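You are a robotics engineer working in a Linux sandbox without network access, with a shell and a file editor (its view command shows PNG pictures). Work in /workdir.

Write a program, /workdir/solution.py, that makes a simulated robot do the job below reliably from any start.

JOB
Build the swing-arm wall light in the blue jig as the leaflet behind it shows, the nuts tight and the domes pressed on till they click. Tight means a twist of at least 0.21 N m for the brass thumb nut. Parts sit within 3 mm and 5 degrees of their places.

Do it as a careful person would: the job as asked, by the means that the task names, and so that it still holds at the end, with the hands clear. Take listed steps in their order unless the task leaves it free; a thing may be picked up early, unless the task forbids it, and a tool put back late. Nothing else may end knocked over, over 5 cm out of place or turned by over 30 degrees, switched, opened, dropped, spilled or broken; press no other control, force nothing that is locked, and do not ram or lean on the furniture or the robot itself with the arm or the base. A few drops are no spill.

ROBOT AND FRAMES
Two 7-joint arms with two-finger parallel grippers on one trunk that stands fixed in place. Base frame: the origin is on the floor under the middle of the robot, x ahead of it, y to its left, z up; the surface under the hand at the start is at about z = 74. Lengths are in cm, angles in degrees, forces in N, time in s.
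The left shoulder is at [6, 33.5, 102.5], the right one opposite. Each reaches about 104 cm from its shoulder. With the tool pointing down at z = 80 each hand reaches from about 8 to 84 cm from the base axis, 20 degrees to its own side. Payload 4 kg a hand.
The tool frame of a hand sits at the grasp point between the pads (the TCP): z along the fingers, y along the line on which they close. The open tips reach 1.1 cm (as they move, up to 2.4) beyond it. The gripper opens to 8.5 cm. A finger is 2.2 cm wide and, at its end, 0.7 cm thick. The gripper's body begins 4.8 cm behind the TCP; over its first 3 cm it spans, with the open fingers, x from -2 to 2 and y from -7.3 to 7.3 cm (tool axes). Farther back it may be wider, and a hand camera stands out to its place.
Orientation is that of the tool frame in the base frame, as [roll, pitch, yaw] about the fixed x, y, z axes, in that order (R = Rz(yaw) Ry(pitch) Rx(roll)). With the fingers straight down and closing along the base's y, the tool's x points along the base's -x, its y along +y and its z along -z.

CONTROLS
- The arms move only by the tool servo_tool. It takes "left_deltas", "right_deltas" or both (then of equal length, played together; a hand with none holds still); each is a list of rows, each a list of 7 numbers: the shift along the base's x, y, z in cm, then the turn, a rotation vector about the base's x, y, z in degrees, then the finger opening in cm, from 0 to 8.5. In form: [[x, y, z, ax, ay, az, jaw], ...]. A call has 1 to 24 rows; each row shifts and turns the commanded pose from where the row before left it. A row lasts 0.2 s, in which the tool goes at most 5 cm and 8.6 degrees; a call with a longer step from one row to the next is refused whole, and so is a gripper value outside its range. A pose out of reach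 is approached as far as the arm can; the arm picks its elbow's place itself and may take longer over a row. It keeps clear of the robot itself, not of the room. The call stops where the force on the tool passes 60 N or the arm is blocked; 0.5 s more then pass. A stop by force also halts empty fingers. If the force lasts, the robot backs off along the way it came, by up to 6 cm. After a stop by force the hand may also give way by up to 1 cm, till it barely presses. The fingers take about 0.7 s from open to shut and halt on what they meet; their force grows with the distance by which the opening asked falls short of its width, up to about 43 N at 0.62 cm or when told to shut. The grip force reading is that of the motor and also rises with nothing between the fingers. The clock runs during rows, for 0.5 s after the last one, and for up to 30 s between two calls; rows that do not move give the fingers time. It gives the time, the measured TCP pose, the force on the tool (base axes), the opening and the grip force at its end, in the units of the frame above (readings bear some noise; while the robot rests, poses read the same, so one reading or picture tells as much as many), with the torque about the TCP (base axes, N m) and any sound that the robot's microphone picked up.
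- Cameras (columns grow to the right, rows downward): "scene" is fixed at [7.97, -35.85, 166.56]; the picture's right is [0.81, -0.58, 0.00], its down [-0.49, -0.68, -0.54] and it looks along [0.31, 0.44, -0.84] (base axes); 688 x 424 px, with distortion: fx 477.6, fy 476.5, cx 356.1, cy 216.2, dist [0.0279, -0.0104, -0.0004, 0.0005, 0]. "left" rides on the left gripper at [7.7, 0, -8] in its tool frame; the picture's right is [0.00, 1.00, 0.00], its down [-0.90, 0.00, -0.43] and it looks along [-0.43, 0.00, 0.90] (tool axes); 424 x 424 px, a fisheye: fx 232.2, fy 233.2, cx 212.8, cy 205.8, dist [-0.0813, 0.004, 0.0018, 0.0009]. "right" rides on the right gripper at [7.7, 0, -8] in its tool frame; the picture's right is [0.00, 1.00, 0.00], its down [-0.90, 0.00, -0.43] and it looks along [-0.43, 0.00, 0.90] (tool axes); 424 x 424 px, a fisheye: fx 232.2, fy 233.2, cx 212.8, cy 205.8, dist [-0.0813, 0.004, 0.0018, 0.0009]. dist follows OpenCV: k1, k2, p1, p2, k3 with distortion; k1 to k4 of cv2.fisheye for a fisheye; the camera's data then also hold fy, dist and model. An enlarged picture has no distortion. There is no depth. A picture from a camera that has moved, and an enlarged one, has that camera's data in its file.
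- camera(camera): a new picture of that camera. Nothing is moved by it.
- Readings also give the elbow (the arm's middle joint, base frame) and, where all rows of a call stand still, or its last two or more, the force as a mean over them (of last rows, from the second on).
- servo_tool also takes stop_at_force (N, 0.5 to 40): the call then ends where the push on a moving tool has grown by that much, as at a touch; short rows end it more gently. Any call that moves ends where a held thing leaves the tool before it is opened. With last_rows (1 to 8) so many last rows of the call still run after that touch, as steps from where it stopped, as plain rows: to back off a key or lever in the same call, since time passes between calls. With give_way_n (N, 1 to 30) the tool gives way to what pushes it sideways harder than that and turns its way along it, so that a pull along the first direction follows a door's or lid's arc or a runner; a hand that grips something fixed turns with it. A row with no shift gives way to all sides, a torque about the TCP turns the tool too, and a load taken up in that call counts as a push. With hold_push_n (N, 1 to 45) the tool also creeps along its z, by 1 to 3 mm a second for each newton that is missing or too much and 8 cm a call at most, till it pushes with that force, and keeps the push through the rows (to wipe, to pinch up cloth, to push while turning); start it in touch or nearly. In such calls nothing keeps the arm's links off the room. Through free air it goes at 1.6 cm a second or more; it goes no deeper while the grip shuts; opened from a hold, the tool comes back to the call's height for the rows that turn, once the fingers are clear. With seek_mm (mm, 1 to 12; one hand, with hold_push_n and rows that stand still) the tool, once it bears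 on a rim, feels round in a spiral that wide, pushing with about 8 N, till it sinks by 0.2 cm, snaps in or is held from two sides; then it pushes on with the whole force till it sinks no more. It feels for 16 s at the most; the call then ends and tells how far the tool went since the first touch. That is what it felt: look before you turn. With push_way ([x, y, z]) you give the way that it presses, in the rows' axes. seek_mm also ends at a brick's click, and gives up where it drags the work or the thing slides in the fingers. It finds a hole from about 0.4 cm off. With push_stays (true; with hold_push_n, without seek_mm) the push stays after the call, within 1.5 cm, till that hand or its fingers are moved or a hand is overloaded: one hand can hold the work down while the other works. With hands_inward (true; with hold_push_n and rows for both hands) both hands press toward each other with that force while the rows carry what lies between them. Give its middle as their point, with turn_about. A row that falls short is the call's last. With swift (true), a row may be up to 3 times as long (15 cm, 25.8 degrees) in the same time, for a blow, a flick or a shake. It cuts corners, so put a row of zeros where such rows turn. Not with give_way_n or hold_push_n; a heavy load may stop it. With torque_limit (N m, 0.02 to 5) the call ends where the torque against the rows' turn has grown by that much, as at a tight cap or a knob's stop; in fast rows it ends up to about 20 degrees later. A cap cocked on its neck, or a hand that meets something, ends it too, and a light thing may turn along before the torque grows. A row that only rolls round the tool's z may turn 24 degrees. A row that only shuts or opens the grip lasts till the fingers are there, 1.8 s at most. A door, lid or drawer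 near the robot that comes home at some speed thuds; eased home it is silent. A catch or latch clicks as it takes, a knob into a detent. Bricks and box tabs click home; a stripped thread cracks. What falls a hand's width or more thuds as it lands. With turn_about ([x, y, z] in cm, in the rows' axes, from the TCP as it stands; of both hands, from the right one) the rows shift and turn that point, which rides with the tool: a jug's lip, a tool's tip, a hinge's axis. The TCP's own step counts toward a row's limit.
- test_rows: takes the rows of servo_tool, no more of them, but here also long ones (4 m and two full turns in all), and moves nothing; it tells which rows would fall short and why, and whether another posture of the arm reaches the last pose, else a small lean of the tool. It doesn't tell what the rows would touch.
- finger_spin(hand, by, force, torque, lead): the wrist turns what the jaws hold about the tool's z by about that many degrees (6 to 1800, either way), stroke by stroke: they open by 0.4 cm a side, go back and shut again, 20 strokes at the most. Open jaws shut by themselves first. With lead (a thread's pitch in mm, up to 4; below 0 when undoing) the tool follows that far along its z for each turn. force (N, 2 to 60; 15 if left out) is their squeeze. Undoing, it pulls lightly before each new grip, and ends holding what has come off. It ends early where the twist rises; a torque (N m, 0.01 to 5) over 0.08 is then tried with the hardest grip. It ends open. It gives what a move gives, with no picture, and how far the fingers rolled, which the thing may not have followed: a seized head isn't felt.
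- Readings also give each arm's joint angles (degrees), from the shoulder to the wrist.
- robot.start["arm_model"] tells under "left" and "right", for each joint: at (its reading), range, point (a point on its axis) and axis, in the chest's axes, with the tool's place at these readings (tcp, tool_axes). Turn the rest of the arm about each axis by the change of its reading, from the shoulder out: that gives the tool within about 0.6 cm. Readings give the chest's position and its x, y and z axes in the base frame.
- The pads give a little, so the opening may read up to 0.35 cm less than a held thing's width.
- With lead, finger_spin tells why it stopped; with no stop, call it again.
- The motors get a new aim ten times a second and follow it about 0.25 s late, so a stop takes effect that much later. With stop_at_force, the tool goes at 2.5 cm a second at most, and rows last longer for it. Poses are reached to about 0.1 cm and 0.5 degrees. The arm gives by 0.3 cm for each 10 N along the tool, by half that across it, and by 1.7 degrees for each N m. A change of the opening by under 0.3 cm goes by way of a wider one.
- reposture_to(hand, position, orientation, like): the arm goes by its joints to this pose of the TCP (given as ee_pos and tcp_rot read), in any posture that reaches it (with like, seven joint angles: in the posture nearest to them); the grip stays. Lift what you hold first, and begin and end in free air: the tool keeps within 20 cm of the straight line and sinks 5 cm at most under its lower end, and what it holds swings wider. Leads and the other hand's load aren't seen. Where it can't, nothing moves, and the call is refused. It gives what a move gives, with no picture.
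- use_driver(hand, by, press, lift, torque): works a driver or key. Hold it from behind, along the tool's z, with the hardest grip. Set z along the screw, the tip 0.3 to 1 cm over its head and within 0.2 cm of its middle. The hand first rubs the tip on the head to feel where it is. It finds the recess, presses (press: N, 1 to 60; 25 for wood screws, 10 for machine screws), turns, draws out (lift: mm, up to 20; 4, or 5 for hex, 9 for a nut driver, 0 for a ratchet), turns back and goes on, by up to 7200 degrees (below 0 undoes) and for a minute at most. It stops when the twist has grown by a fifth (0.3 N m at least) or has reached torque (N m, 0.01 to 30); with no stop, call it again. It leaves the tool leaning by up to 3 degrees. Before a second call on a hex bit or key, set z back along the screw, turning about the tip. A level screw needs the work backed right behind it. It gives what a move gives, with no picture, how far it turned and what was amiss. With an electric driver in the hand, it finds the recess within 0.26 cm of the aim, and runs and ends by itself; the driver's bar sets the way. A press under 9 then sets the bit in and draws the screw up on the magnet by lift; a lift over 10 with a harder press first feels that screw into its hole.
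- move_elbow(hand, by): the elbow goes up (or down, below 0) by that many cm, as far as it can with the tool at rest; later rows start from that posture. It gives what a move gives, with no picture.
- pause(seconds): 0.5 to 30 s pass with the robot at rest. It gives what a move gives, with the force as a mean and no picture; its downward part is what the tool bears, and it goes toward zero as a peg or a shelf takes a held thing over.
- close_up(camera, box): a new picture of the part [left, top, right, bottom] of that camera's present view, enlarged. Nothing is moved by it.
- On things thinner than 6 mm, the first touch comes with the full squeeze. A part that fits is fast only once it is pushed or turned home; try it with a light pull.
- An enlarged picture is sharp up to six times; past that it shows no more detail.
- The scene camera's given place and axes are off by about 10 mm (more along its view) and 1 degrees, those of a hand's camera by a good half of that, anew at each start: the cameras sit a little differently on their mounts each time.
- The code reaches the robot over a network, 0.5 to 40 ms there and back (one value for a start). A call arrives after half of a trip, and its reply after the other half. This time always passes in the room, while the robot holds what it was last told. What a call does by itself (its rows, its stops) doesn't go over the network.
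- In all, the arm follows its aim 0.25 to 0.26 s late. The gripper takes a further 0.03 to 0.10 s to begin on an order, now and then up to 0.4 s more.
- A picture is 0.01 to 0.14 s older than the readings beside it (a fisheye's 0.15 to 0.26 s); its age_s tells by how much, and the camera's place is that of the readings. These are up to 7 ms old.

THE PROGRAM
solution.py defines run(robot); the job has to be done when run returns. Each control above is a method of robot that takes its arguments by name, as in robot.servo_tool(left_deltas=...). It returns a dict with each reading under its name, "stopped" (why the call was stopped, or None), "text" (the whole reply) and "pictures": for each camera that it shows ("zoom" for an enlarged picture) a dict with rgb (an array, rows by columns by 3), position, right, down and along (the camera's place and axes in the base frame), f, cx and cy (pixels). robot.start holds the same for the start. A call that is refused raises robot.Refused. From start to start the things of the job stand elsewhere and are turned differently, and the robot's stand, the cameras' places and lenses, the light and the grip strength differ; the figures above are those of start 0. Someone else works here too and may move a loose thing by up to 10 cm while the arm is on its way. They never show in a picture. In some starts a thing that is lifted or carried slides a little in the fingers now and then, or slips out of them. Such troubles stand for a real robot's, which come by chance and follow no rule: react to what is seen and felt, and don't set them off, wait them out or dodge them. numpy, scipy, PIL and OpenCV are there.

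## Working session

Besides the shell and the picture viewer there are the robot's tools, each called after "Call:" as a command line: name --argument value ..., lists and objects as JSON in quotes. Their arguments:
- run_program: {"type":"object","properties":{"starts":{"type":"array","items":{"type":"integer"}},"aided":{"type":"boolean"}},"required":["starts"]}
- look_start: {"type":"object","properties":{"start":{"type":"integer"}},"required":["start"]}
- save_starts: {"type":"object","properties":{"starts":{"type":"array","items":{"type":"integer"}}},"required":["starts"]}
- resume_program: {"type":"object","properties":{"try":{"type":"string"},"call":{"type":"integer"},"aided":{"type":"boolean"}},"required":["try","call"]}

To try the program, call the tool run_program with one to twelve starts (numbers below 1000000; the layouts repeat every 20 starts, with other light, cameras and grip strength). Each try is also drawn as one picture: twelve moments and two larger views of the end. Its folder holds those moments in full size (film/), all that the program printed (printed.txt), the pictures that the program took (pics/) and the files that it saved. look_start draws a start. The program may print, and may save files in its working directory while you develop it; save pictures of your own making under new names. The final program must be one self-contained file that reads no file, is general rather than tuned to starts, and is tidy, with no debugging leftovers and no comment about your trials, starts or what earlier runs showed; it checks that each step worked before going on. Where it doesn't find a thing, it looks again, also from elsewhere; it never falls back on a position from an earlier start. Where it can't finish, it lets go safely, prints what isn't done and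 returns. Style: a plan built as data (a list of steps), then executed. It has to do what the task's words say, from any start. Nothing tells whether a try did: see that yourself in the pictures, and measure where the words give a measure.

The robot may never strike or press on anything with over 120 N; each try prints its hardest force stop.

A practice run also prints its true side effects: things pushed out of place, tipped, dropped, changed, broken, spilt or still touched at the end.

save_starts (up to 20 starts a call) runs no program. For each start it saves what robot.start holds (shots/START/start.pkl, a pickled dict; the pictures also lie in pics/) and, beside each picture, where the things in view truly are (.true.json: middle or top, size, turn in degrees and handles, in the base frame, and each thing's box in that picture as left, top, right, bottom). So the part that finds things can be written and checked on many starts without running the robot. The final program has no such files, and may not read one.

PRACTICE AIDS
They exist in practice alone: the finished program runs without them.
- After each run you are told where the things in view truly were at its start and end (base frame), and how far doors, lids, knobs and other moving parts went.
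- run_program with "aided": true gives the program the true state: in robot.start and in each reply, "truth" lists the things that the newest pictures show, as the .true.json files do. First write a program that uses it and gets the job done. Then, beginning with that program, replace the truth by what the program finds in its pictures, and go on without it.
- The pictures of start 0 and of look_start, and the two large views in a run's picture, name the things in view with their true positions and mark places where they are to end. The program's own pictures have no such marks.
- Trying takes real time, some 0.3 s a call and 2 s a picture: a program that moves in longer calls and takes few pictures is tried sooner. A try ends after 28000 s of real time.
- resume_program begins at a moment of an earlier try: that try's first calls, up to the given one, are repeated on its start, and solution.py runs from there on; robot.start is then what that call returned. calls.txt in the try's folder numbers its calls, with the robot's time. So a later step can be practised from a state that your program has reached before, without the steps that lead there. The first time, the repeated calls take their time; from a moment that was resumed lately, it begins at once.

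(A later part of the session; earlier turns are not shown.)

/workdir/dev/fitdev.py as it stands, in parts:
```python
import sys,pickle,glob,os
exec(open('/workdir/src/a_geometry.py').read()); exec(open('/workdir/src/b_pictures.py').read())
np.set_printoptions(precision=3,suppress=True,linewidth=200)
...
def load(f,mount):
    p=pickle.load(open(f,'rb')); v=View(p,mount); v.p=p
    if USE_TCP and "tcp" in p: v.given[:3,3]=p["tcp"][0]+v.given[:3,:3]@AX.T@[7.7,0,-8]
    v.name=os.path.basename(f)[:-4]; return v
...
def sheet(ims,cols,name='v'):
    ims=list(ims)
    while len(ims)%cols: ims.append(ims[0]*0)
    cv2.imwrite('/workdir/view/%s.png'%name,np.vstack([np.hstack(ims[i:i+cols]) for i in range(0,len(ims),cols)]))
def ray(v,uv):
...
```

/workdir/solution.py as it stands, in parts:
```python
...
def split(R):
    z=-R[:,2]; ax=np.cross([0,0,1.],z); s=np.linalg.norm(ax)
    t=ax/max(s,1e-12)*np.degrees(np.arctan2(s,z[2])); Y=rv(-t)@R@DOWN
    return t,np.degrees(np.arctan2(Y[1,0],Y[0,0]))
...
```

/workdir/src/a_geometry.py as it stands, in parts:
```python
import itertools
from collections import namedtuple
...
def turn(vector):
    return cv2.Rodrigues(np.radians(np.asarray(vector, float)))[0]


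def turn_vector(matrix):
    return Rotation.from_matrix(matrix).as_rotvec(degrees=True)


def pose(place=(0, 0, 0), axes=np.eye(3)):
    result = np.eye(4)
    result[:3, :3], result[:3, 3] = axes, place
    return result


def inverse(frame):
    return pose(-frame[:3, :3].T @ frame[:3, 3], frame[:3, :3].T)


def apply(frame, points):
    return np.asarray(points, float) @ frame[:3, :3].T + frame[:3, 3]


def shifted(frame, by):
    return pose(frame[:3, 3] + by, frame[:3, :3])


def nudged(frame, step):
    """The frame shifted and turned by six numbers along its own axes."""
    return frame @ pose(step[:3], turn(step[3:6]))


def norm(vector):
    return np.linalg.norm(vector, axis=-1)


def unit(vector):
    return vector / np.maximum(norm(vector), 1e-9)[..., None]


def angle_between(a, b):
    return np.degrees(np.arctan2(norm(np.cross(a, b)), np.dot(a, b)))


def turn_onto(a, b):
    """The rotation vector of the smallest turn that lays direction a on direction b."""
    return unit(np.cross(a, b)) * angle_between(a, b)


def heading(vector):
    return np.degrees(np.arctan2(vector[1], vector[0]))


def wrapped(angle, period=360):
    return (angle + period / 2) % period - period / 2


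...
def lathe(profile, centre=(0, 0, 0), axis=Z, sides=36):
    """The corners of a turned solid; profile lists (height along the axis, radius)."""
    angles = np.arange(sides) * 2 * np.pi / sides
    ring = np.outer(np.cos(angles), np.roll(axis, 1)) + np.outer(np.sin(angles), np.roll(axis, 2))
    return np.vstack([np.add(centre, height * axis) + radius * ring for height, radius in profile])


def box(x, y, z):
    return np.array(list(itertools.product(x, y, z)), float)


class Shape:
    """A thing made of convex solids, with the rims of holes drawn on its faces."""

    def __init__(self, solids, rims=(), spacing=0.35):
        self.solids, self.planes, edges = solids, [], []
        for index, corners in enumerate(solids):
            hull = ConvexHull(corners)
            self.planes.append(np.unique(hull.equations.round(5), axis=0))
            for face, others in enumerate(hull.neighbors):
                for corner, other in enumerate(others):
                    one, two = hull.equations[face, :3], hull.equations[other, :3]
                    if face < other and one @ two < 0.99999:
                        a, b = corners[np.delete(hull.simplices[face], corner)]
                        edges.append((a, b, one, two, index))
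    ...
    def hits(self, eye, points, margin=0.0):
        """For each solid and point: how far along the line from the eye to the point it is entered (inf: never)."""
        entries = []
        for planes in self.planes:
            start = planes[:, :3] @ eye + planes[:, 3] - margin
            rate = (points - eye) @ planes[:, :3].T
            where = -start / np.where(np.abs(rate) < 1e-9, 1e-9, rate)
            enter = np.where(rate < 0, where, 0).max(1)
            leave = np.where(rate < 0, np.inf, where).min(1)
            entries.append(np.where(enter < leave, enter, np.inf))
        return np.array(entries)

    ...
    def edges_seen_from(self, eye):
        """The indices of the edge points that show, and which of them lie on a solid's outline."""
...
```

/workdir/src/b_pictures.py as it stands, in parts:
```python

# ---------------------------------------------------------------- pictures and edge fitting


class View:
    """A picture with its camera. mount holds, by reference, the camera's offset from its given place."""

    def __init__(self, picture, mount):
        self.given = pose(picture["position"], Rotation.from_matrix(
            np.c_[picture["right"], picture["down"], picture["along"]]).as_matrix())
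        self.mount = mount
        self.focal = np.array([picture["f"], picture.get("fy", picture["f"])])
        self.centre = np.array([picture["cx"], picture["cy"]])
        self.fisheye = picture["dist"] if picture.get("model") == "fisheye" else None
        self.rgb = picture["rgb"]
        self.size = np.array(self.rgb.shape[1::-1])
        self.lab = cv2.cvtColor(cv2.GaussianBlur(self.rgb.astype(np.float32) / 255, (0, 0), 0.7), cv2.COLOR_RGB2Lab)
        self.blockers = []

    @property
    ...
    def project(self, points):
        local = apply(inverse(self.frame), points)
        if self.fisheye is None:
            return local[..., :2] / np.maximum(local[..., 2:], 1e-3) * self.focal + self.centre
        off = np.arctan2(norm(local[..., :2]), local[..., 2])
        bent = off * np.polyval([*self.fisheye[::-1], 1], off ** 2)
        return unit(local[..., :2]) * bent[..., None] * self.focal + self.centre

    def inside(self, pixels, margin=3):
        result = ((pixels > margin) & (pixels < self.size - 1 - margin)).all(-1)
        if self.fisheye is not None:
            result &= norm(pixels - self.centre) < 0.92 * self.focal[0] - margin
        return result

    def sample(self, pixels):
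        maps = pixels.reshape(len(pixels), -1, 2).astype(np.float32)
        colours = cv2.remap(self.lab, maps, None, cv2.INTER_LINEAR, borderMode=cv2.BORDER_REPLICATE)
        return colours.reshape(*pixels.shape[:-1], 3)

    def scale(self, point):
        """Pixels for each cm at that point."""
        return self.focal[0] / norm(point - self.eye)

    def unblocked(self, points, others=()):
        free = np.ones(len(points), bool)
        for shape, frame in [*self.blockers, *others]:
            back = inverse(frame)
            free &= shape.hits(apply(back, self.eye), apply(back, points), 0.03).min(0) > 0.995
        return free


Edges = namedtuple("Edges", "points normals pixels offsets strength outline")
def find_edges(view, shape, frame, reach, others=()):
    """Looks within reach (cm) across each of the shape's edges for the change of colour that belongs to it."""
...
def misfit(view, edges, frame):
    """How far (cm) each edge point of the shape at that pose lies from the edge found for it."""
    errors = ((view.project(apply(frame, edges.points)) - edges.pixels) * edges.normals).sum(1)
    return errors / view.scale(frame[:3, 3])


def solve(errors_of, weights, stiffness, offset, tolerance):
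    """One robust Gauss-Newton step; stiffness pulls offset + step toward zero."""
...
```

View /workdir/view/v.png

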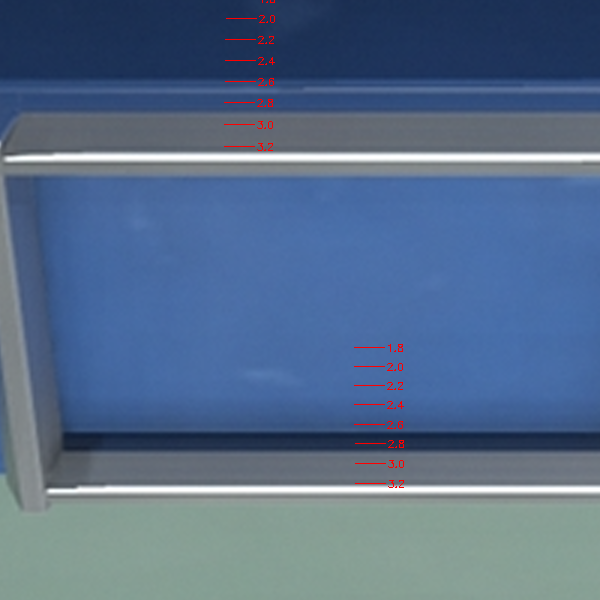

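```bash
cd /workdir; python3 - <<'E'
s=open('src/a_geometry.py').read()
s=s.replace('''    """A thing made of convex solids, with the rims of holes drawn on its faces."""

    def __init__(self, solids, rims=(), spacing=0.35):
        self.solids, self.planes, edges = solids, [], []
''','''    """A thing made of convex solids (colour, corners), with the rims of holes drawn on its faces."""

    def __init__(self, solids, rims=(), spacing=0.35):
        self.colours, solids = zip(*solids)
        self.solids, self.planes, edges = solids, [], []
''')
open('src/a_geometry.py','w').write(s)
E
cat > src/a_kit.py <<'E'


# ---------------------------------------------------------------- the kit (its measures in cm)

BLACK, BRASS, RED, OTHER = range(4)
EYE_RADIUS, EYE_HALF, ARM_HALF = 2.3, 0.9, 9.5
BASE_HEIGHT, PIVOT_HEIGHT, WASHER_HALF, NUT_HALF, DOME_HEIGHT = 0.6, 6.23, 0.2, 0.65, 2.2
BOARD_HEIGHT, PLATE_TOP, POCKET_FLOOR = 1.2, 1.2, 2.62
POCKETS = {"left": (-5.0, 17.22), "middle": (3.0, 0.0), "right": (-5.0, -17.22)}


def disc(radius, half, x=0.0):
    return lathe([(-half, radius), (half, radius)], (x, 0, 0))


def bore(half, radius=0.6, x=0.0):
    return [((x, 0, side * half), side * Z, radius) for side in (-1, 1)]


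def ridge(centre, along, half_length, half_width, heights):
    """A wall with a bevelled top; heights are those of its foot, its shoulder and its crest."""
    across = np.cross(Z, along)
    return np.array([np.add(centre, end * half_length * along + side * width * across + height * Z)
                     for end in (-1, 1) for side in (-1, 1)
                     for width, height in zip((half_width, half_width, 0.09), heights)])


def jig_solids():
    """The jig's origin is on the board under it; x points away from the robot."""
    solids = [box((-8.46, 7.95), (-20.97, 20.97), (0, PLATE_TOP))]
    for x, y in POCKETS.values():
        solids.append(box((x - 2.48, x + 2.48), (y - 2.99, y + 2.99), (PLATE_TOP, POCKET_FLOOR)))
        for side in (-1, 1):
            solids.append(ridge((x, y + side * 2.74, 0), X, 2.48, 0.25, (POCKET_FLOOR, 2.87, 3.16)))
            solids.append(ridge((x + side * 2.23, y, 0), Y, 2.99, 0.25, (POCKET_FLOOR, 2.87, 3.16)))
    for x, y, half, heights in ((0.8, 17.2, 1.38, (5.78, 6.37, 6.87)), (1.0, -17.2, 2.18, (2.71, 4.19, 4.66))):
        solids.append(box((x - 0.49, x + 0.49), (y - half, y + half), (PLATE_TOP, heights[0])))
        solids += [ridge((x, y + side * (half - 0.34), 0), X, 0.49, 0.34, heights) for side in (-1, 1)]
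    return [(OTHER, solid) for solid in solids]


def peg_solids():
    """The wooden pegs and the rest on the board, in the jig's frame."""
    solids = [box((-4.5, -3.5), (-36, -34), (0, 1.2))]
    for x, y, height in ((-10, -35, 1.6), (-9, 35, 1.9), *((-19.5, y, 1.2) for y in (3.9, 11.2, 18.5))):
        solids.append(lathe([(0, 1.4), (height, 1.4)], (x, y, 0), sides=12))
        solids.append(lathe([(height, 0.42), (height + 0.85, 0.42)], (x, y, 0), sides=8))
    return [(OTHER, solid) for solid in solids]


def pivot_solids():
    arc = np.linspace(-1, 1, 11) * np.arcsin(1.85 / 2.36)
    base = np.array([(2.36 * np.sin(a), side * 2.36 * np.cos(a), z)
                     for a in arc for side in (-1, 1) for z in (0, BASE_HEIGHT)])
    stud = lathe([(BASE_HEIGHT, 0.495), (PIVOT_HEIGHT - 0.24, 0.495), (PIVOT_HEIGHT, 0.3)], sides=20)
    return [(BRASS, base), (OTHER, stud)]


def turned_along_x(colour, *profile, y=0.0, sides=36):
    return colour, lathe(profile, (0, y, 0), X, sides)


JIG = Shape(jig_solids())
PEGS = Shape(peg_solids(), spacing=1.0)
BOARD = Shape([(OTHER, box((-23, 9), (-40, 40), (-BOARD_HEIGHT, 0)))], spacing=1.0)
SHAPES = {
    "pivot": Shape(pivot_solids()),
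    "washer": Shape([(RED, disc(2.0, WASHER_HALF - 0.04))], bore(WASHER_HALF - 0.04, 0.63)),
    "nut": Shape([(BRASS, lathe([(-0.65, 1.31), (-0.55, 1.4), (0.55, 1.4), (0.65, 1.31)]))], bore(NUT_HALF, 0.53)),
    "dome": Shape([(BRASS, lathe([(0, 2.27), (1.05, 2.27), (1.5, 2.1), (1.9, 1.6), (2.15, 0.85), (2.2, 0.1)]))]),
    "arm": Shape([(BLACK, disc(EYE_RADIUS, 0.86, -ARM_HALF)), (BLACK, disc(2.9, 0.86, ARM_HALF)),
                  *(turned_along_x(BLACK, (-8.2, 0.44), (7.5, 0.44), y=y, sides=12) for y in (-1.36, 1.36))],
                 bore(0.86, x=-ARM_HALF) + bore(0.86, x=ARM_HALF)),
    "lamp": Shape([(BLACK, disc(EYE_RADIUS, 0.86)), turned_along_x(BRASS, (2.2, 0.6), (3.58, 0.6), sides=20),
                   turned_along_x(BRASS, (3.58, 0.89), (4.12, 1.39), (7.61, 1.39)),
                   turned_along_x(BLACK, (7.61, 1.56), (11.96, 2.8))], bore(0.86)),
    "bracket": Shape([(BLACK, disc(EYE_RADIUS, 0.86)), turned_along_x(BRASS, (2.2, 0.59), (7.6, 0.59), sides=20),
                      turned_along_x(BLACK, (7.5, 1.0), (7.72, 2.45), (7.9, 2.7), (8.2, 2.8), (8.72, 2.79))],
                     bore(0.86)),
}
E
cat >> src/b_pictures.py <<'E'


def best_shift(view, shape, frame, reach, near=None):
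    """The shape's edges, all moved by the one shift in the picture (within reach, cm) that suits them best."""
    index, outline = shape.edges_seen_from(apply(inverse(frame), view.eye))
    if near is not None:
        index = index[norm(shape.points[index] - near[0]) < near[1]]
    pixels = view.project(apply(frame, shape.points[index]))
    along = unit(view.project(apply(frame, shape.points[index] + 0.01 * shape.tangents[index])) - pixels)
    span = int(reach * view.scale(apply(frame, shape.points[index].mean(0))))
    maps = np.pad(view.edge_maps(), ((0, 0), (span, span), (span, span)))
    total = np.zeros((2 * span + 1, 2 * span + 1), np.float32)
    seen = view.inside(pixels)
    for (u, v), way in zip(pixels[seen].round().astype(int), edge_ways(along[seen])):
        total += maps[way, v:v + 2 * span + 1, u:u + 2 * span + 1]
    shift = np.array(np.unravel_index(total.argmax(), total.shape)[::-1]) - span
    normals = along[:, ::-1] * [1, -1]
    return Edges(shape.points[index], normals, pixels + shift, None, seen * 1.0, None)


def edge_ways(along):
    return np.round(np.arctan2(along[..., 0], -along[..., 1]) / np.pi * WAYS).astype(int) % WAYS
E
python3 - <<'E'
s=open('/workdir/src/b_pictures.py').read()
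s=s.replace('''    def unblocked(self''','''    def edge_maps(self, spread=1):
        """For each of a few directions: how clearly an edge faces that way within spread pixels of each pixel."""
        if spread not in self.maps:
            du, dv = (cv2.Sobel(self.lab, -1, *order, scale=1 / 8) * np.float32([1, 1.5, 1.5])
                      for order in ((1, 0), (0, 1)))
            uu, vv, uv = (du * du).sum(2), (dv * dv).sum(2), (du * dv).sum(2)
            change, way = np.sqrt(np.hypot(uu - vv, 2 * uv)), 0.5 * np.arctan2(2 * uv, uu - vv)
            clear = np.clip((change - 0.7 * cv2.blur(change, (7, 7)) - 0.3) / 1.5, 0, 1)
            patch = cv2.getStructuringElement(cv2.MORPH_ELLIPSE, (2 * spread + 1, 2 * spread + 1))
            maps = [clear * np.clip(2.2 * np.cos(2 * (way - k * np.pi / WAYS)) - 1.1, 0, 1) for k in range(WAYS)]
            self.maps[spread] = np.array([cv2.GaussianBlur(cv2.dilate(m, patch), (0, 0), 0.6 * spread) for m in maps])
        return self.maps[spread]

    def unblocked(self''')
s=s.replace("        self.blockers = []\n","        self.blockers, self.maps = [], {}\n")
s=s.replace('''edge fitting


class View''','''edge fitting

WAYS = 12


class View''')
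open('/workdir/src/b_pictures.py','w').write(s)
E
cat > src/d_hand.py <<'E'


# ---------------------------------------------------------------- hands

DOWN = np.diag([-1.0, 1.0, -1.0])
CAMERA = pose((7.7, 0, -8), turn((0, -25.47, 0)) @ turn((0, 0, 90)))
WIDE_OPEN = 8.5


class Trouble(Exception):
    """Something did not go as planned."""


def tool_axes(yaw, lean=(0, 0, 0)):
    """Fingers down, turned by yaw about the vertical, then leaned by a level rotation vector."""
    return turn(lean) @ turn(yaw * Z) @ DOWN


def yaw_and_lean(axes):
    lean = turn_onto(-Z, axes[:, 2])
    return heading((turn(-lean) @ axes @ DOWN)[:, 0]), lean


def tip_depth(opening):
    """How far the fingertips reach beyond the TCP."""
    return 1.1 + np.sqrt(5.71 ** 2 - (3.76 - (WIDE_OPEN - opening) / 2) ** 2) - 4.3


class Hand:
    def __init__(self, cell, name, side):
        self.cell, self.name, self.side = cell, name, side
        self.shoulder = np.array(cell.robot.start["arm_model"][name]["point"][1]) + cell.reading["chest position"]
        self.lens = cell.robot.start["pictures"][name]
        self.mount = np.zeros(6)
        self.jaw = WIDE_OPEN
        self.aim = self.tool

    def read(self, what):
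        return self.cell.reading[f"{self.name}_{what}"]

    @property
    def tool(self):
        return pose(self.read("ee_pos"), Rotation.from_euler("xyz", self.read("tcp_rot"), degrees=True).as_matrix())

    def easy_yaw(self, place):
        """The yaw at which the last joint stands in the middle of its range."""
        return heading(place - self.shoulder) + 180 * self.side

    def wrist_turn(self, frame):
        return wrapped(yaw_and_lean(frame[:3, :3])[0] - self.easy_yaw(frame[:3, 3]))

    def may_reach(self, frame):
        """A quick test of reach and of the joints' ranges."""
        wrist = frame[:3, 3] - 30.95 * frame[:3, 2] - self.shoulder
        reach, level = norm(wrist), norm(wrist[:2])
        if not (32 < reach < 71.5 and level > 14 and wrist[0] > 10 and abs(self.wrist_turn(frame)) < 158):
            return False
        rise = np.arctan2(wrist[2], level) - np.arccos((reach ** 2 + 31.4 ** 2 - 42.1 ** 2) / (2 * reach * 31.4))
        return angle_between(np.r_[unit(wrist[:2]) * np.cos(rise), np.sin(rise)], frame[:3, 2]) < 110

    def rows_through(self, frames, stride=4.0, swing=8.0):
        """Rows along straight lines; the wrist turns the way round that its last joint allows."""
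        here = self.aim
        yaw, lean = yaw_and_lean(here[:3, :3])
        guess = self.easy_yaw(here[:3, 3]) - self.side * self.read("joint angles")[6]
        yaw = guess + wrapped(yaw - guess)
        rows = []
        for frame in frames:
            new_yaw, new_lean = yaw_and_lean(frame[:3, :3])
            easy = self.easy_yaw(frame[:3, 3])
            new_yaw = yaw + wrapped(new_yaw - yaw)
            if abs(new_yaw - easy) > 165 and abs(new_yaw - yaw) > 5:
                new_yaw = easy + wrapped(new_yaw - easy)
            shift = frame[:3, 3] - here[:3, 3]
            count = int(max(norm(shift) / stride, (abs(new_yaw - yaw) + norm(new_lean - lean)) / swing)) + 1
            axes = [tool_axes(yaw + (new_yaw - yaw) * k, lean + (new_lean - lean) * k)
                    for k in np.linspace(0, 1, count + 1)]
            rows += [np.r_[shift / count, turn_vector(b @ a.T), self.jaw].tolist() for a, b in zip(axes, axes[1:])]
            here, yaw, lean = frame, new_yaw, new_lean
        return rows

    def play(self, rows, **options):
        """Runs the rows; says why they were stopped, if they were."""
        for first in range(0, len(rows), 24):
            batch = rows[first:first + 24]
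            reply = self.cell.call("servo_tool", **{f"{self.name}_deltas": batch}, **options)
            for row in batch:
                self.aim = pose(self.aim[:3, 3] + row[:3], turn(row[3:6]) @ self.aim[:3, :3])
            shift, swing = self.error(self.aim)
            if reply["stopped"] or norm(shift) > 0.6 or norm(swing) > 2.5:
                self.aim = self.tool
                dbg("   short:", self.name, reply["stopped"], shift, swing, self.read("joint angles"), notes(reply))  #D
                return reply["stopped"] or "fell short"
        return None

    def error(self, frame):
        tool = self.tool
        return frame[:3, 3] - tool[:3, 3], turn_vector(frame[:3, :3] @ tool[:3, :3].T)

    def move(self, *frames, stride=4.0):
        stop = self.play(self.rows_through(frames, stride))
        if stop:
            raise Trouble(f"the {self.name} hand's move ended early ({stop})")

    def settle(self, frame):
        """Takes out what is left of the error at this pose."""
        for _ in range(4):
            shift, swing = self.error(frame)
            if norm(shift) < 0.06 and norm(swing) < 0.4:
                break
            self.play([np.r_[0.8 * shift, 0.8 * swing, self.jaw].tolist()])
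        dbg("   settled", _, *self.error(frame))  #D

    def viewpoint(self, point, distance, wrist=0.0, lean=(0, 0, 0), off=15.0):
        """The tool's pose with the camera that far from the point, which lies off degrees from the fingers' line."""
        axes = tool_axes(self.easy_yaw(point) + wrist, lean)
        return pose(point - axes @ (CAMERA[:3, 3] + distance * turn(-off * Y)[:, 2]), axes)

    def picture(self, points=None, margin=1.0):
        """A new view, enlarged so that it just holds the points; the whole picture if none are given."""
        self.cell.call("pause", seconds=0.5)
        if points is None:
            shot = self.cell.call("camera", camera=self.name)["pictures"][self.name]
        else:
            whole = View(self.lens, self.mount)
            whole.given = self.tool @ CAMERA
            pixels = whole.project(points)
            pad = margin * whole.scale(np.mean(points, axis=0))
            low, high = np.maximum(pixels.min(0) - pad, 8), np.minimum(pixels.max(0) + pad, whole.size - 8)
            if (high - low).min() < 8:
                return self.picture()
            half = max((high - low).max() / 2, 34)
            middle = np.clip((low + high) / 2, half, whole.size - half)
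            window = [int(round(value)) for value in (*(middle - half), *(middle + half))]
            shot = self.cell.call("close_up", camera=self.name, box=window)["pictures"]["zoom"]
        view = View(shot, self.mount)
        view.tool = pose(self.tool[:3, 3], view.given[:3, :3] @ CAMERA[:3, :3].T)
        view.given = view.tool @ CAMERA
        view.blockers = [(gripper(self.read("opening")), view.tool)]
        keep_view(self, view, shot)  #D
        return view


@functools.lru_cache(maxsize=None)
def gripper_at(tenths):
    half, tip = tenths / 20, tip_depth(tenths / 10)
    solids = [box((-3.8, 3.8), (-3.8, 3.8), (-16, -4.8)), box((3.8, 10.5), (-2.5, 2.5), (-13, -8.3))]
    for side in (-1, 1):
        solids.append(box((-1.1, 1.1), (side * half, side * (half + 0.75)), (tip - 3.8, tip)))
        solids.append(np.array([(x * wide, side * y, z) for x in (-1, 1) for wide, y, z in (
            (1.1, half + 0.75, tip - 1.0), (1.4, half + 2.4, tip - 4.2), (2.0, half + 3.1, tip - 6.5),
            (2.0, min(half + 4.5, 7.3), -7.8), (2.0, 1.0, -7.8), (2.0, max(half - 1.6, 0.3), tip - 6.0),
            (1.4, half, tip - 3.8))]))
    return Shape([(BLACK, solid) for solid in solids], spacing=0.6)


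def gripper(opening):
    return gripper_at(int(round(10 * np.clip(opening, 0, WIDE_OPEN))))
E
sed -i 's/^import itertools/import functools\nimport itertools/' src/a_geometry.py
cat > src/e_cell.py <<'E'


# ---------------------------------------------------------------- the work place


def spot_jig(views, height):
    """The rough poses of the jig, either way round, from its blue plate; and how well that plate shows."""
    step = 0.5
    xs, ys = np.arange(10, 100, step), np.arange(-70, 70, step)
    grid = np.stack([*np.meshgrid(xs, ys, indexing="ij"), np.full((len(xs), len(ys)), height)], -1)
    votes, count = np.zeros(grid.shape[:2]), np.zeros(grid.shape[:2])
    for view in views:
        pixels = view.project(grid)
        light, _, yellow = np.moveaxis(view.sample(pixels), -1, 0)
        seen = view.inside(pixels) & view.unblocked(grid.reshape(-1, 3)).reshape(light.shape)
        weight = seen / norm(grid - view.eye) ** 4
        votes += weight * np.clip((-yellow - 9) / 5, -1, 1)
        count += weight
    blue = (votes / np.maximum(count, 1e-12)).astype(np.float32)
    plate = JIG.solids[0]
    middle, half = plate.mean(0) * [1, 1, 0], np.ptp(plate, axis=0)[:2] / 2
    offsets = np.stack(np.meshgrid(*[np.arange(-26, 26.1, step)] * 2, indexing="ij"), -1)
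    best = (-1.0, None, None)
    for yaw in range(-90, 90, 2):
        outside = (np.abs(offsets @ turn(yaw * Z)[:2, :2]) - half).max(-1)
        inner, outer = outside < 0, (outside >= 0) & (outside < 2.5)
        match = cv2.filter2D(blue, -1, (inner / inner.sum() - outer / outer.sum()) / 2, borderType=cv2.BORDER_CONSTANT)
        best = max(best, (match.max(), yaw, grid.reshape(-1, 3)[match.argmax()]), key=lambda entry: entry[0])
    score, yaw, place = best
    return score, [pose(place - PLATE_TOP * Z, turn(way * Z)) @ pose(-middle) for way in (yaw, yaw + 180)]


def adjust(views, mounts, frame, edges_of, reach):
    """One step that brings the cameras' mounts and the jig's level pose into line with the pictures."""
    found = [(view, edges) for view in views if (edges := edges_of(view, frame, reach)) is not None]
    before = np.array(mounts)

    def moved(step):
        for mount, value in zip(mounts, before + step[4:].reshape(-1, 6)):
            mount[:] = value
        return nudged(frame, np.r_[step[:3], 0, 0, step[3]])

    def errors(step):
        jig = moved(step)
        return np.concatenate([misfit(view, edges, jig) for view, edges in found])

    weights = np.concatenate([edges.strength for _, edges in found])
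    stiffness = np.r_[np.full(4, 0.01), np.full(before.size, 30.0)]
    return moved(solve(errors, weights, stiffness, np.r_[np.zeros(4), before.ravel()], np.clip(reach / 3, 0.02, 0.4)))


class Cell:
    """The robot, and what it knows of the things before it."""

    def __init__(self, robot):
        self.robot, self.reading = robot, dict(robot.start)
        self.hands = [Hand(self, "left", 1), Hand(self, "right", -1)]
        self.jig = None

    def call(self, control, **arguments):
        reply = getattr(self.robot, control)(**arguments)
        if "time" in reply:
            self.reading = reply
        return reply

    def pocket(self, name, height=POCKET_FLOOR):
        return apply(self.jig, (*POCKETS[name], height))

    def find_jig(self):
        views = []
        for hand in self.hands:
            views.append(View(hand.lens, hand.mount))
            views[-1].blockers = [(gripper(hand.read("opening")), hand.tool)]
        for x in (50, 38, 62, None):
            score, frames = spot_jig(views, TABLE_GUESS + BOARD_HEIGHT + PLATE_TOP)
            dbg("jig spotted", score, frames[0][:3, 3], heading(frames[0][:3, 0]))  #D
            if score > 0.6:
                break
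            if x is None:
                raise Trouble("the blue jig is not to be seen")
            for hand in self.hands:
                hand.move(hand.viewpoint(np.array([x, 22.0 * hand.side, TABLE_GUESS]), 40, -90 * hand.side))
                views.append(hand.picture())
        lips = [np.vstack([apply(frame, solid.mean(0)) for solid in JIG.solids[2:6] + JIG.solids[7:11]])
                for frame in frames]
        self.jig = frames[0]

    def calibrate(self):
        """Each hand looks at its end of the jig from all round; that gives its camera's mount and the jig's pose."""
        views = []
        for hand in self.hands:
            name = max(("left", "right"), key=lambda name: hand.side * self.pocket(name)[1])
            middle = np.r_[POCKETS[name], 3.0] + 2.0 * X
            point = apply(self.jig, middle)
            across = unit((point - hand.shoulder) * [1, 1, 0])
            for wrist, lean, distance, off, radius in CALIBRATION_LOOKS:
                frames = [hand.viewpoint(point, distance, wrist * hand.side, lean * share * across, off)
                          for share in (1.0, 0.7, 0.4, 0.0)]
                hand.move(next(filter(hand.may_reach, frames), frames[-1]))
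                views.append(hand.picture([point], radius))
                views[-1].near = (middle, 5.5)
            self.park(hand)
        mounts = [hand.mount for hand in self.hands]
        for reach in (3.0, 1.5, 0.8):
            self.jig = adjust(views, mounts, self.jig,
                              lambda view, jig, reach: best_shift(view, JIG, jig, reach, view.near), reach)
        for reach in (0.3, 0.2, 0.15, 0.1, 0.07, 0.07):
            self.jig = adjust(views, mounts, self.jig, lambda view, jig, reach: find_edges(view, JIG, jig, reach), reach)
        dbg("jig", self.jig[:3, 3], heading(self.jig[:3, 0]), *mounts)  #D

    def park(self, hand):
        place = hand.shoulder + [30, 14 * hand.side, 0]
        rest = pose(place, tool_axes(hand.easy_yaw(place) - 70 * hand.side))
        hand.move(shifted(hand.aim, max(self.jig[2, 3] + 16 - hand.aim[2, 3], 0) * Z), rest)


TABLE_GUESS = 74.0
# the wrist's turn and the tool's lean; the camera's distance, the angle off the fingers and the radius shown
CALIBRATION_LOOKS = [(-130, 0, 30, 8, 11), (-70, 28, 21, 22, 7), (-10, 0, 19, -5, 7),
                     (60, -28, 21, 22, 7), (125, 0, 24, 25, 9)]
E
cat > dev/devtools.py <<'E'


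# ---- development only
import pickle, os, time as _time
np.set_printoptions(precision=2, suppress=True, linewidth=220)
_T0 = _time.time(); _VIEWS = [0]; _CELL = [None]
def dbg(*a):
    t = _CELL[0].reading.get("time") if _CELL[0] else 0
    n = getattr(_CELL[0].robot, "count", 0) if _CELL[0] else 0
    print("[%d %.0fs]" % (n, t), *[("%.3f" % x if isinstance(x, (float, np.floating)) else x) for x in a], flush=True)
def notes(reply):
    skip = ("time", "left_", "right_", "chest", "left joints", "right joints")
    return " | ".join(l for l in reply["text"].split("\n") if not l.startswith(skip))
def keep_view(hand, view, shot):
    _VIEWS[0] += 1; view.number = _VIEWS[0]; view.hand = hand.name
    if getattr(hand.cell.robot, "live", False):
        d = {k: v for k, v in shot.items() if k != "rgb"}
        d.update(tool=view.tool, opening=hand.read("opening"), hand=hand.name, mount=hand.mount.copy(), call=hand.cell.robot.count, jig=hand.cell.jig, jpg=cv2.imencode(".png", shot["rgb"])[1])
        os.makedirs("v", exist_ok=True); pickle.dump(d, open("v/%03d.pkl" % view.number, "wb"))
class Recorder:
    live = True
    def __init__(self, robot):
        self.real, self.start, self.Refused, self.count = robot, robot.start, robot.Refused, 0
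        self.log = open("calls.pkl", "wb"); pickle.dump(robot.start, self.log)
    def __getattr__(self, name):
        def call(**kw):
            self.count += 1
            r = getattr(self.real, name)(**kw)
            pickle.dump((name, kw, {k: v for k, v in r.items() if k != "pictures"}), self.log); self.log.flush()
            return r
        return call
_init = Cell.__init__
def _cell_init(self, robot):
    _init(self, robot); _CELL[0] = self
Cell.__init__ = _cell_init
if "run" in globals():
    _run = run
    def run(robot):
        _run(Recorder(robot)); print("real time %.0f s, cpu %.0f s, %d views" % (_time.time() - _T0, _time.process_time(), _VIEWS[0]))
E
cat > build.py <<'E'
import sys,glob,re
# build.py [final] [extra.py]
args=sys.argv[1:]; final='final' in args; extra=[a for a in args if a.endswith('.py')]
s=''.join(open(f).read() for f in sorted(glob.glob('/workdir/src/*.py')))
if final:
    s=''.join(l for l in s.splitlines(True) if not l.rstrip().endswith('#D'))
else:
    s+=''.join('\n\n'+open(f).read() for f in extra)+open('/workdir/dev/devtools.py').read()
compile(s,'solution.py','exec')
open('/workdir/solution.py' if 'lib' not in args else '/workdir/dev/lib.py','w').write(s)
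E
cat > dev/x_survey.py <<'E'
def run(robot):
    cell=Cell(robot)
    cell.find_jig(); cell.calibrate()
    for hand in cell.hands:
        s=hand.side
        for x,y in ((-14,12),(-17,38),(1,41)):
            p=apply(cell.jig,(x,y*s,0))
            hand.move(hand.viewpoint(p,35,-90*s,off=8)); hand.picture([p],17)
        cell.park(hand)
E
python3 build.py dev/x_survey.py
```

```text
(no output)
```

Call:
run_program --starts '[7,4]' --aided true

```text
start 7: the program crashed; ended at 47 s after 32 calls; force stops 0; side effects: none; picture: runs/007_start7/film.png
truly, at the start (base frame, cm): short twin-rod arm middle [50.3, 31.0, 76.1], turned -180.0 degrees; short twin-rod arm middle [50.3, -22.0, 76.1], turned -180.0 degrees; black wall bracket middle [54.9, 46.8, 76.5], turned -136.0 degrees; black lamp head middle [60.7, -43.7, 76.0], turned -90.0 degrees; flat-sided brass pivot middle [44.0, 39.5, 78.3], turned 106.0 degrees; red friction washer middle [37.0, 23.0, 76.6], turned -90.0 degrees; flat-sided brass pivot middle [43.7, 15.7, 78.3], turned -90.0 degrees; red friction washer middle [37.0, 15.7, 76.6], turned -90.0 degrees; flat-sided brass pivot middle [43.7, 8.4, 78.3], turned -90.0 degrees; red friction washer middle [37.0, 8.4, 76.6], turned -90.0 degrees; brass thumb nut middle [36.7, 0.6, 75.8], turned -90.0 degrees; brass dome middle [43.5, 0.6, 76.3], turned -90.0 degrees; brass thumb nut middle [35.1, -5.6, 75.8], turned -124.0 degrees; brass dome middle [43.5, -6.7, 76.3], turned -90.0 degrees; brass thumb nut middle [36.7, -14.0, 75.8], turned -90.0 degrees; brass dome middle [43.5, -14.0, 76.3], turned -90.0 degrees
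truly, at the end (base frame, cm): short twin-rod arm middle [50.3, 31.0, 76.1], turned -180.0 degrees; short twin-rod arm middle [50.3, -22.0, 76.1], turned -180.0 degrees; black wall bracket middle [54.9, 46.8, 76.5], turned -136.0 degrees; black lamp head middle [60.7, -43.7, 76.0], turned -90.0 degrees; flat-sided brass pivot middle [44.0, 39.5, 78.3], turned 106.0 degrees; red friction washer middle [37.0, 23.0, 76.6], turned -90.0 degrees; flat-sided brass pivot middle [43.7, 15.7, 78.3], turned -90.0 degrees; red friction washer middle [37.0, 15.7, 76.6], turned -90.0 degrees; flat-sided brass pivot middle [43.7, 8.4, 78.3], turned -90.0 degrees; red friction washer middle [37.0, 8.4, 76.6], turned -90.0 degrees; brass thumb nut middle [36.7, 0.6, 75.8], turned -90.0 degrees; brass dome middle [43.5, 0.6, 76.3], turned -90.0 degrees; brass thumb nut middle [35.1, -5.6, 75.8], turned -124.0 degrees; brass dome middle [43.5, -6.7, 76.3], turned -90.0 degrees; brass thumb nut middle [36.7, -14.0, 75.8], turned -90.0 degrees; brass dome middle [43.5, -14.0, 76.3], turned -90.0 degrees
[0 0s] jig spotted 0.909 [55.76  4.5  75.2 ] 0.000
Traceback (most recent call last):
  File "solution.py", line 696, in run
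    _run(Recorder(robot)); print("real time %.0f s, cpu %.0f s, %d views" % (_time.time() - _T0, _time.process_time(), _VIEWS[0]))
    ~~~~^^^^^^^^^^^^^^^^^
  File "solution.py", line 651, in run
    cell.find_jig(); cell.calibrate()
                     ~~~~~~~~~~~~~~^^
  File "solution.py", line 634, in calibrate
    self.jig = adjust(views, mounts, self.jig, lambda view, jig, reach: find_edges(view, JIG, jig, reach), reach)
               ~~~~~~^^^^^^^^^^^^^^^^^^^^^^^^^^^^^^^^^^^^^^^^^^^^^^^^^^^^^^^^^^^^^^^^^^^^^^^^^^^^^^^^^^^^^^^^^^^^
  File "solution.py", line 573, in adjust
    weights = np.concatenate([edges.strength for _, edges in found])
ValueError: need at least one array to concatenate

start 4: the program ran to its end; ended at 75 s after 52 calls; force stops 0; side effects: none; picture: runs/007_start4/film.png
truly, at the start (base frame, cm): short twin-rod arm middle [40.3, 26.0, 76.1], turned 180.0 degrees; short twin-rod arm middle [36.5, -27.3, 76.1], turned 178.0 degrees; black wall bracket middle [39.2, 37.9, 76.6], turned -169.0 degrees; black lamp head middle [43.3, -39.8, 76.7], turned -34.0 degrees; flat-sided brass pivot middle [21.7, 25.6, 77.8], turned -32.0 degrees; red friction washer middle [27.0, 18.0, 76.6], turned -90.0 degrees; flat-sided brass pivot middle [28.8, 35.5, 78.3], turned 155.0 degrees; red friction washer middle [27.0, 10.7, 76.6], turned -90.0 degrees; flat-sided brass pivot middle [33.7, 3.4, 78.3], turned -90.0 degrees; red friction washer middle [27.0, 3.4, 76.6], turned -90.0 degrees; brass thumb nut middle [26.7, -4.4, 75.8], turned -90.0 degrees; brass dome middle [33.5, -4.4, 76.3], turned -90.0 degrees; brass thumb nut middle [26.7, -10.1, 75.8], turned -67.0 degrees; brass dome middle [33.5, -11.7, 76.3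], turned -90.0 degrees; brass thumb nut middle [27.6, -20.8, 75.8], turned -137.0 degrees; brass dome middle [33.5, -19.0, 76.3], turned -90.0 degrees
truly, at the end (base frame, cm): short twin-rod arm middle [40.3, 26.0, 76.1], turned 180.0 degrees; short twin-rod arm middle [36.5, -27.3, 76.1], turned 178.0 degrees; black wall bracket middle [39.2, 37.9, 76.6], turned -169.0 degrees; black lamp head middle [43.3, -39.8, 76.7], turned -34.0 degrees; flat-sided brass pivot middle [21.7, 25.6, 77.8], turned -32.0 degrees; red friction washer middle [27.0, 18.0, 76.6], turned -90.0 degrees; flat-sided brass pivot middle [28.8, 35.5, 78.3], turned 155.0 degrees; red friction washer middle [27.0, 10.7, 76.6], turned -90.0 degrees; flat-sided brass pivot middle [33.7, 3.4, 78.3], turned -90.0 degrees; red friction washer middle [27.0, 3.4, 76.6], turned -90.0 degrees; brass thumb nut middle [26.7, -4.4, 75.8], turned -90.0 degrees; brass dome middle [33.5, -4.4, 76.3], turned -90.0 degrees; brass thumb nut middle [26.7, -10.1, 75.8], turned -67.0 degrees; brass dome middle [33.5, -11.7, 76.3], turned -90.0 degrees; brass thumb nut middle [27.6, -20.8, 75.8], turned -137.0 degrees; brass dome middle [33.5, -19.0, 76.3], turned -90.0 degrees
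[0 0s] jig spotted 0.924 [46.76  0.5  75.2 ] 0.000
[32 47s] jig [46.53 -0.51 75.34] 0.089 [-0.61 -0.01 -0.13  0.12 -0.37  0.28] [-0.01  0.06 -0.2   0.12  0.06 -0.06]
real time 80 s, cpu 3 s, 16 views
```

```bash
cd /workdir; python3 build.py lib; cat > dev/off.py <<'E'
import sys,glob,json
exec(open('/workdir/dev/lib.py').read())
def loadv(f,mounts=None):
    d=pickle.load(open(f,'rb')); d['rgb']=cv2.imdecode(d['jpg'],1)
    v=View(d,d['mount'] if mounts is None else mounts[d['hand']]); v.tool=d['tool']; v.given=v.tool@CAMERA; v.blockers=[(gripper(d['opening']),v.tool)]; v.d=d; v.hand=d['hand']; v.name=f; v.number=int(f[-7:-4]); return v
def draw(v,items,k=1,label=None,cols=None):
    im=cv2.resize((255*(v.rgb[:,:,::-1]/255.)**0.8).astype(np.uint8),None,fx=k,fy=k,interpolation=cv2.INTER_CUBIC if k>=1 else cv2.INTER_AREA)
    for n,(s,T) in enumerate(items):
        i,o=s.edges_seen_from(apply(inverse(T),v.eye))
        for q,oo in zip(v.project(apply(T,s.points[i])),o):
            if abs(q).max()<5000: cv2.circle(im,tuple(int(x) for x in np.round(((q+.5)*k-.5)*16)),int(9*max(k,1)),(cols[n] if cols else (0,255,0)) if oo else (255,0,255),-1,cv2.LINE_AA,4)
    cv2.putText(im,label or str(v.number),(3,14),0,.45,(0,0,255),1)
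    return im
def sheet(ims,cols,name='v'):
    ims=list(ims)
    while len(ims)%cols: ims.append(ims[0]*0)
    cv2.imwrite('/workdir/view/%s.png'%name,np.vstack([np.hstack(ims[i:i+cols]) for i in range(0,len(ims),cols)]))
def calls(run):
    f=open(run+'/calls.pkl','rb'); out=[]
    try:
        while 1: out.append(pickle.load(f))
    except EOFError: return out
SHORT={'short twin-rod arm':'arm','black wall bracket':'bracket','black lamp head':'lamp','flat-sided brass pivot':'pivot','red friction washer':'washer','brass thumb nut':'nut','brass dome':'dome'}
def start_truth(run):
    s=int(run.rstrip('/').split('start')[1])%20; T={}
    for c in ('scene','left','right'):
        for t in json.load(open(f'/workdir/shots/{s}/pics/000_{c}.true.json'))['things']: T[(SHORT[t['name']],tuple(t['centre']))]=t
    return T
def true_jig(run):
    w=max((k[1] for k in start_truth(run) if k[0]=='washer'),key=lambda c:c[1]); return pose([w[0]+19.5,w[1]-18.5,75.2])
E
cat > dev/c1.py <<'E'
exec(open('/workdir/dev/off.py').read())
run=sys.argv[1]; M={'left':np.zeros(6),'right':np.zeros(6)}
vs=[loadv(f,M) for f in sorted(glob.glob(run+'/v/*.pkl'))[:10]]
jig=vs[0].d['jig']; mounts=list(M.values())
for v in vs: v.near=(np.r_[POCKETS[v.hand],3.0]+2*X,5.5)
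ims=[draw(v,[(JIG,jig)],.8) for v in vs]
for v in vs:
    e=best_shift(v,JIG,jig,3,v.near); print(v.number,(e.pixels-v.project(apply(jig,e.points))).mean(0)/v.scale(apply(jig,v.near[0])))
for reach in (3,1.5,.8):
    jig=adjust(vs,mounts,jig,lambda view, jig, reach: best_shift(view, JIG, jig, reach, view.near),reach); print(jig[:3,3],heading(jig[:3,0]),*mounts)
sheet(ims,5)
E
python3 dev/c1.py runs/007_start7
```

```text
1 [-0.07  0.92]
2 [-0.37  0.  ]
3 [ 0.   -0.43]
4 [ 0.89 -0.37]
5 [0.97 0.29]
6 [-0.21  0.42]
7 [ 0.22 -0.19]
8 [-0.06 -0.98]
9 [-1.   -0.78]
10 [-1.16 -0.14]
[56.45  4.53 75.07] 0.009904386816960278 [-0.28 -0.17 -0.26 -0.06 -0.13  0.05] [ 0.33  0.24 -0.07 -0.03  0.44 -0.08]
[56.47  4.53 75.15] 0.020204383293823406 [-0.31 -0.09 -0.38 -0.05 -0.07  0.04] [ 0.38  0.15 -0.19 -0.25  0.34 -0.11]
[56.47  4.53 75.2 ] 0.04511701468634516 [-0.3  -0.02 -0.5  -0.01 -0.07  0.01] [ 0.27  0.12 -0.27 -0.37  0.63 -0.1 ]
```

View /workdir/view/v.png

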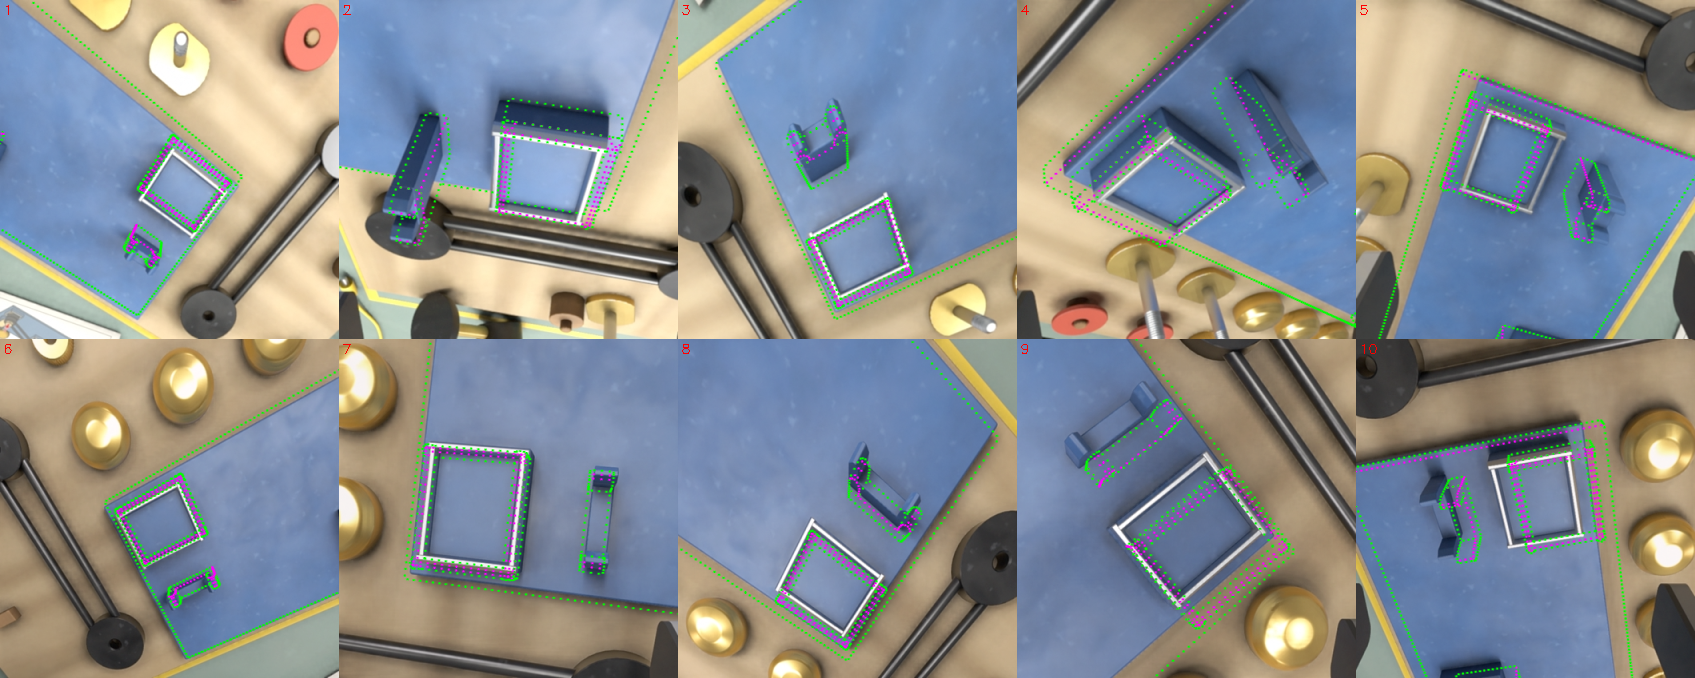

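```bash
cd /workdir; python3 - <<'E'
s=open('src/a_geometry.py').read()
s=s.replace("np.where(enter < leave, enter, np.inf)","np.where((enter > 0) & (enter < leave), enter, np.inf)")
open('src/a_geometry.py','w').write(s)
s=open('src/e_cell.py').read()
s=s.replace("weights = np.concatenate([edges.strength for _, edges in found])\n    stiffness = np.r_[np.full(4, 0.01), np.full(before.size, 30.0)]","weights = np.concatenate([edges.strength * 12 / len(edges.points) for _, edges in found])\n    stiffness = np.r_[np.full(4, 0.01), np.full(before.size, 3.0)]")
s=s.replace("np.clip(reach / 3, 0.02, 0.4)))","np.clip(reach / 3, 0.02, 0.3)))")
open('src/e_cell.py','w').write(s)
E
python3 build.py dev/x_survey.py
```

```text
(no output)
```

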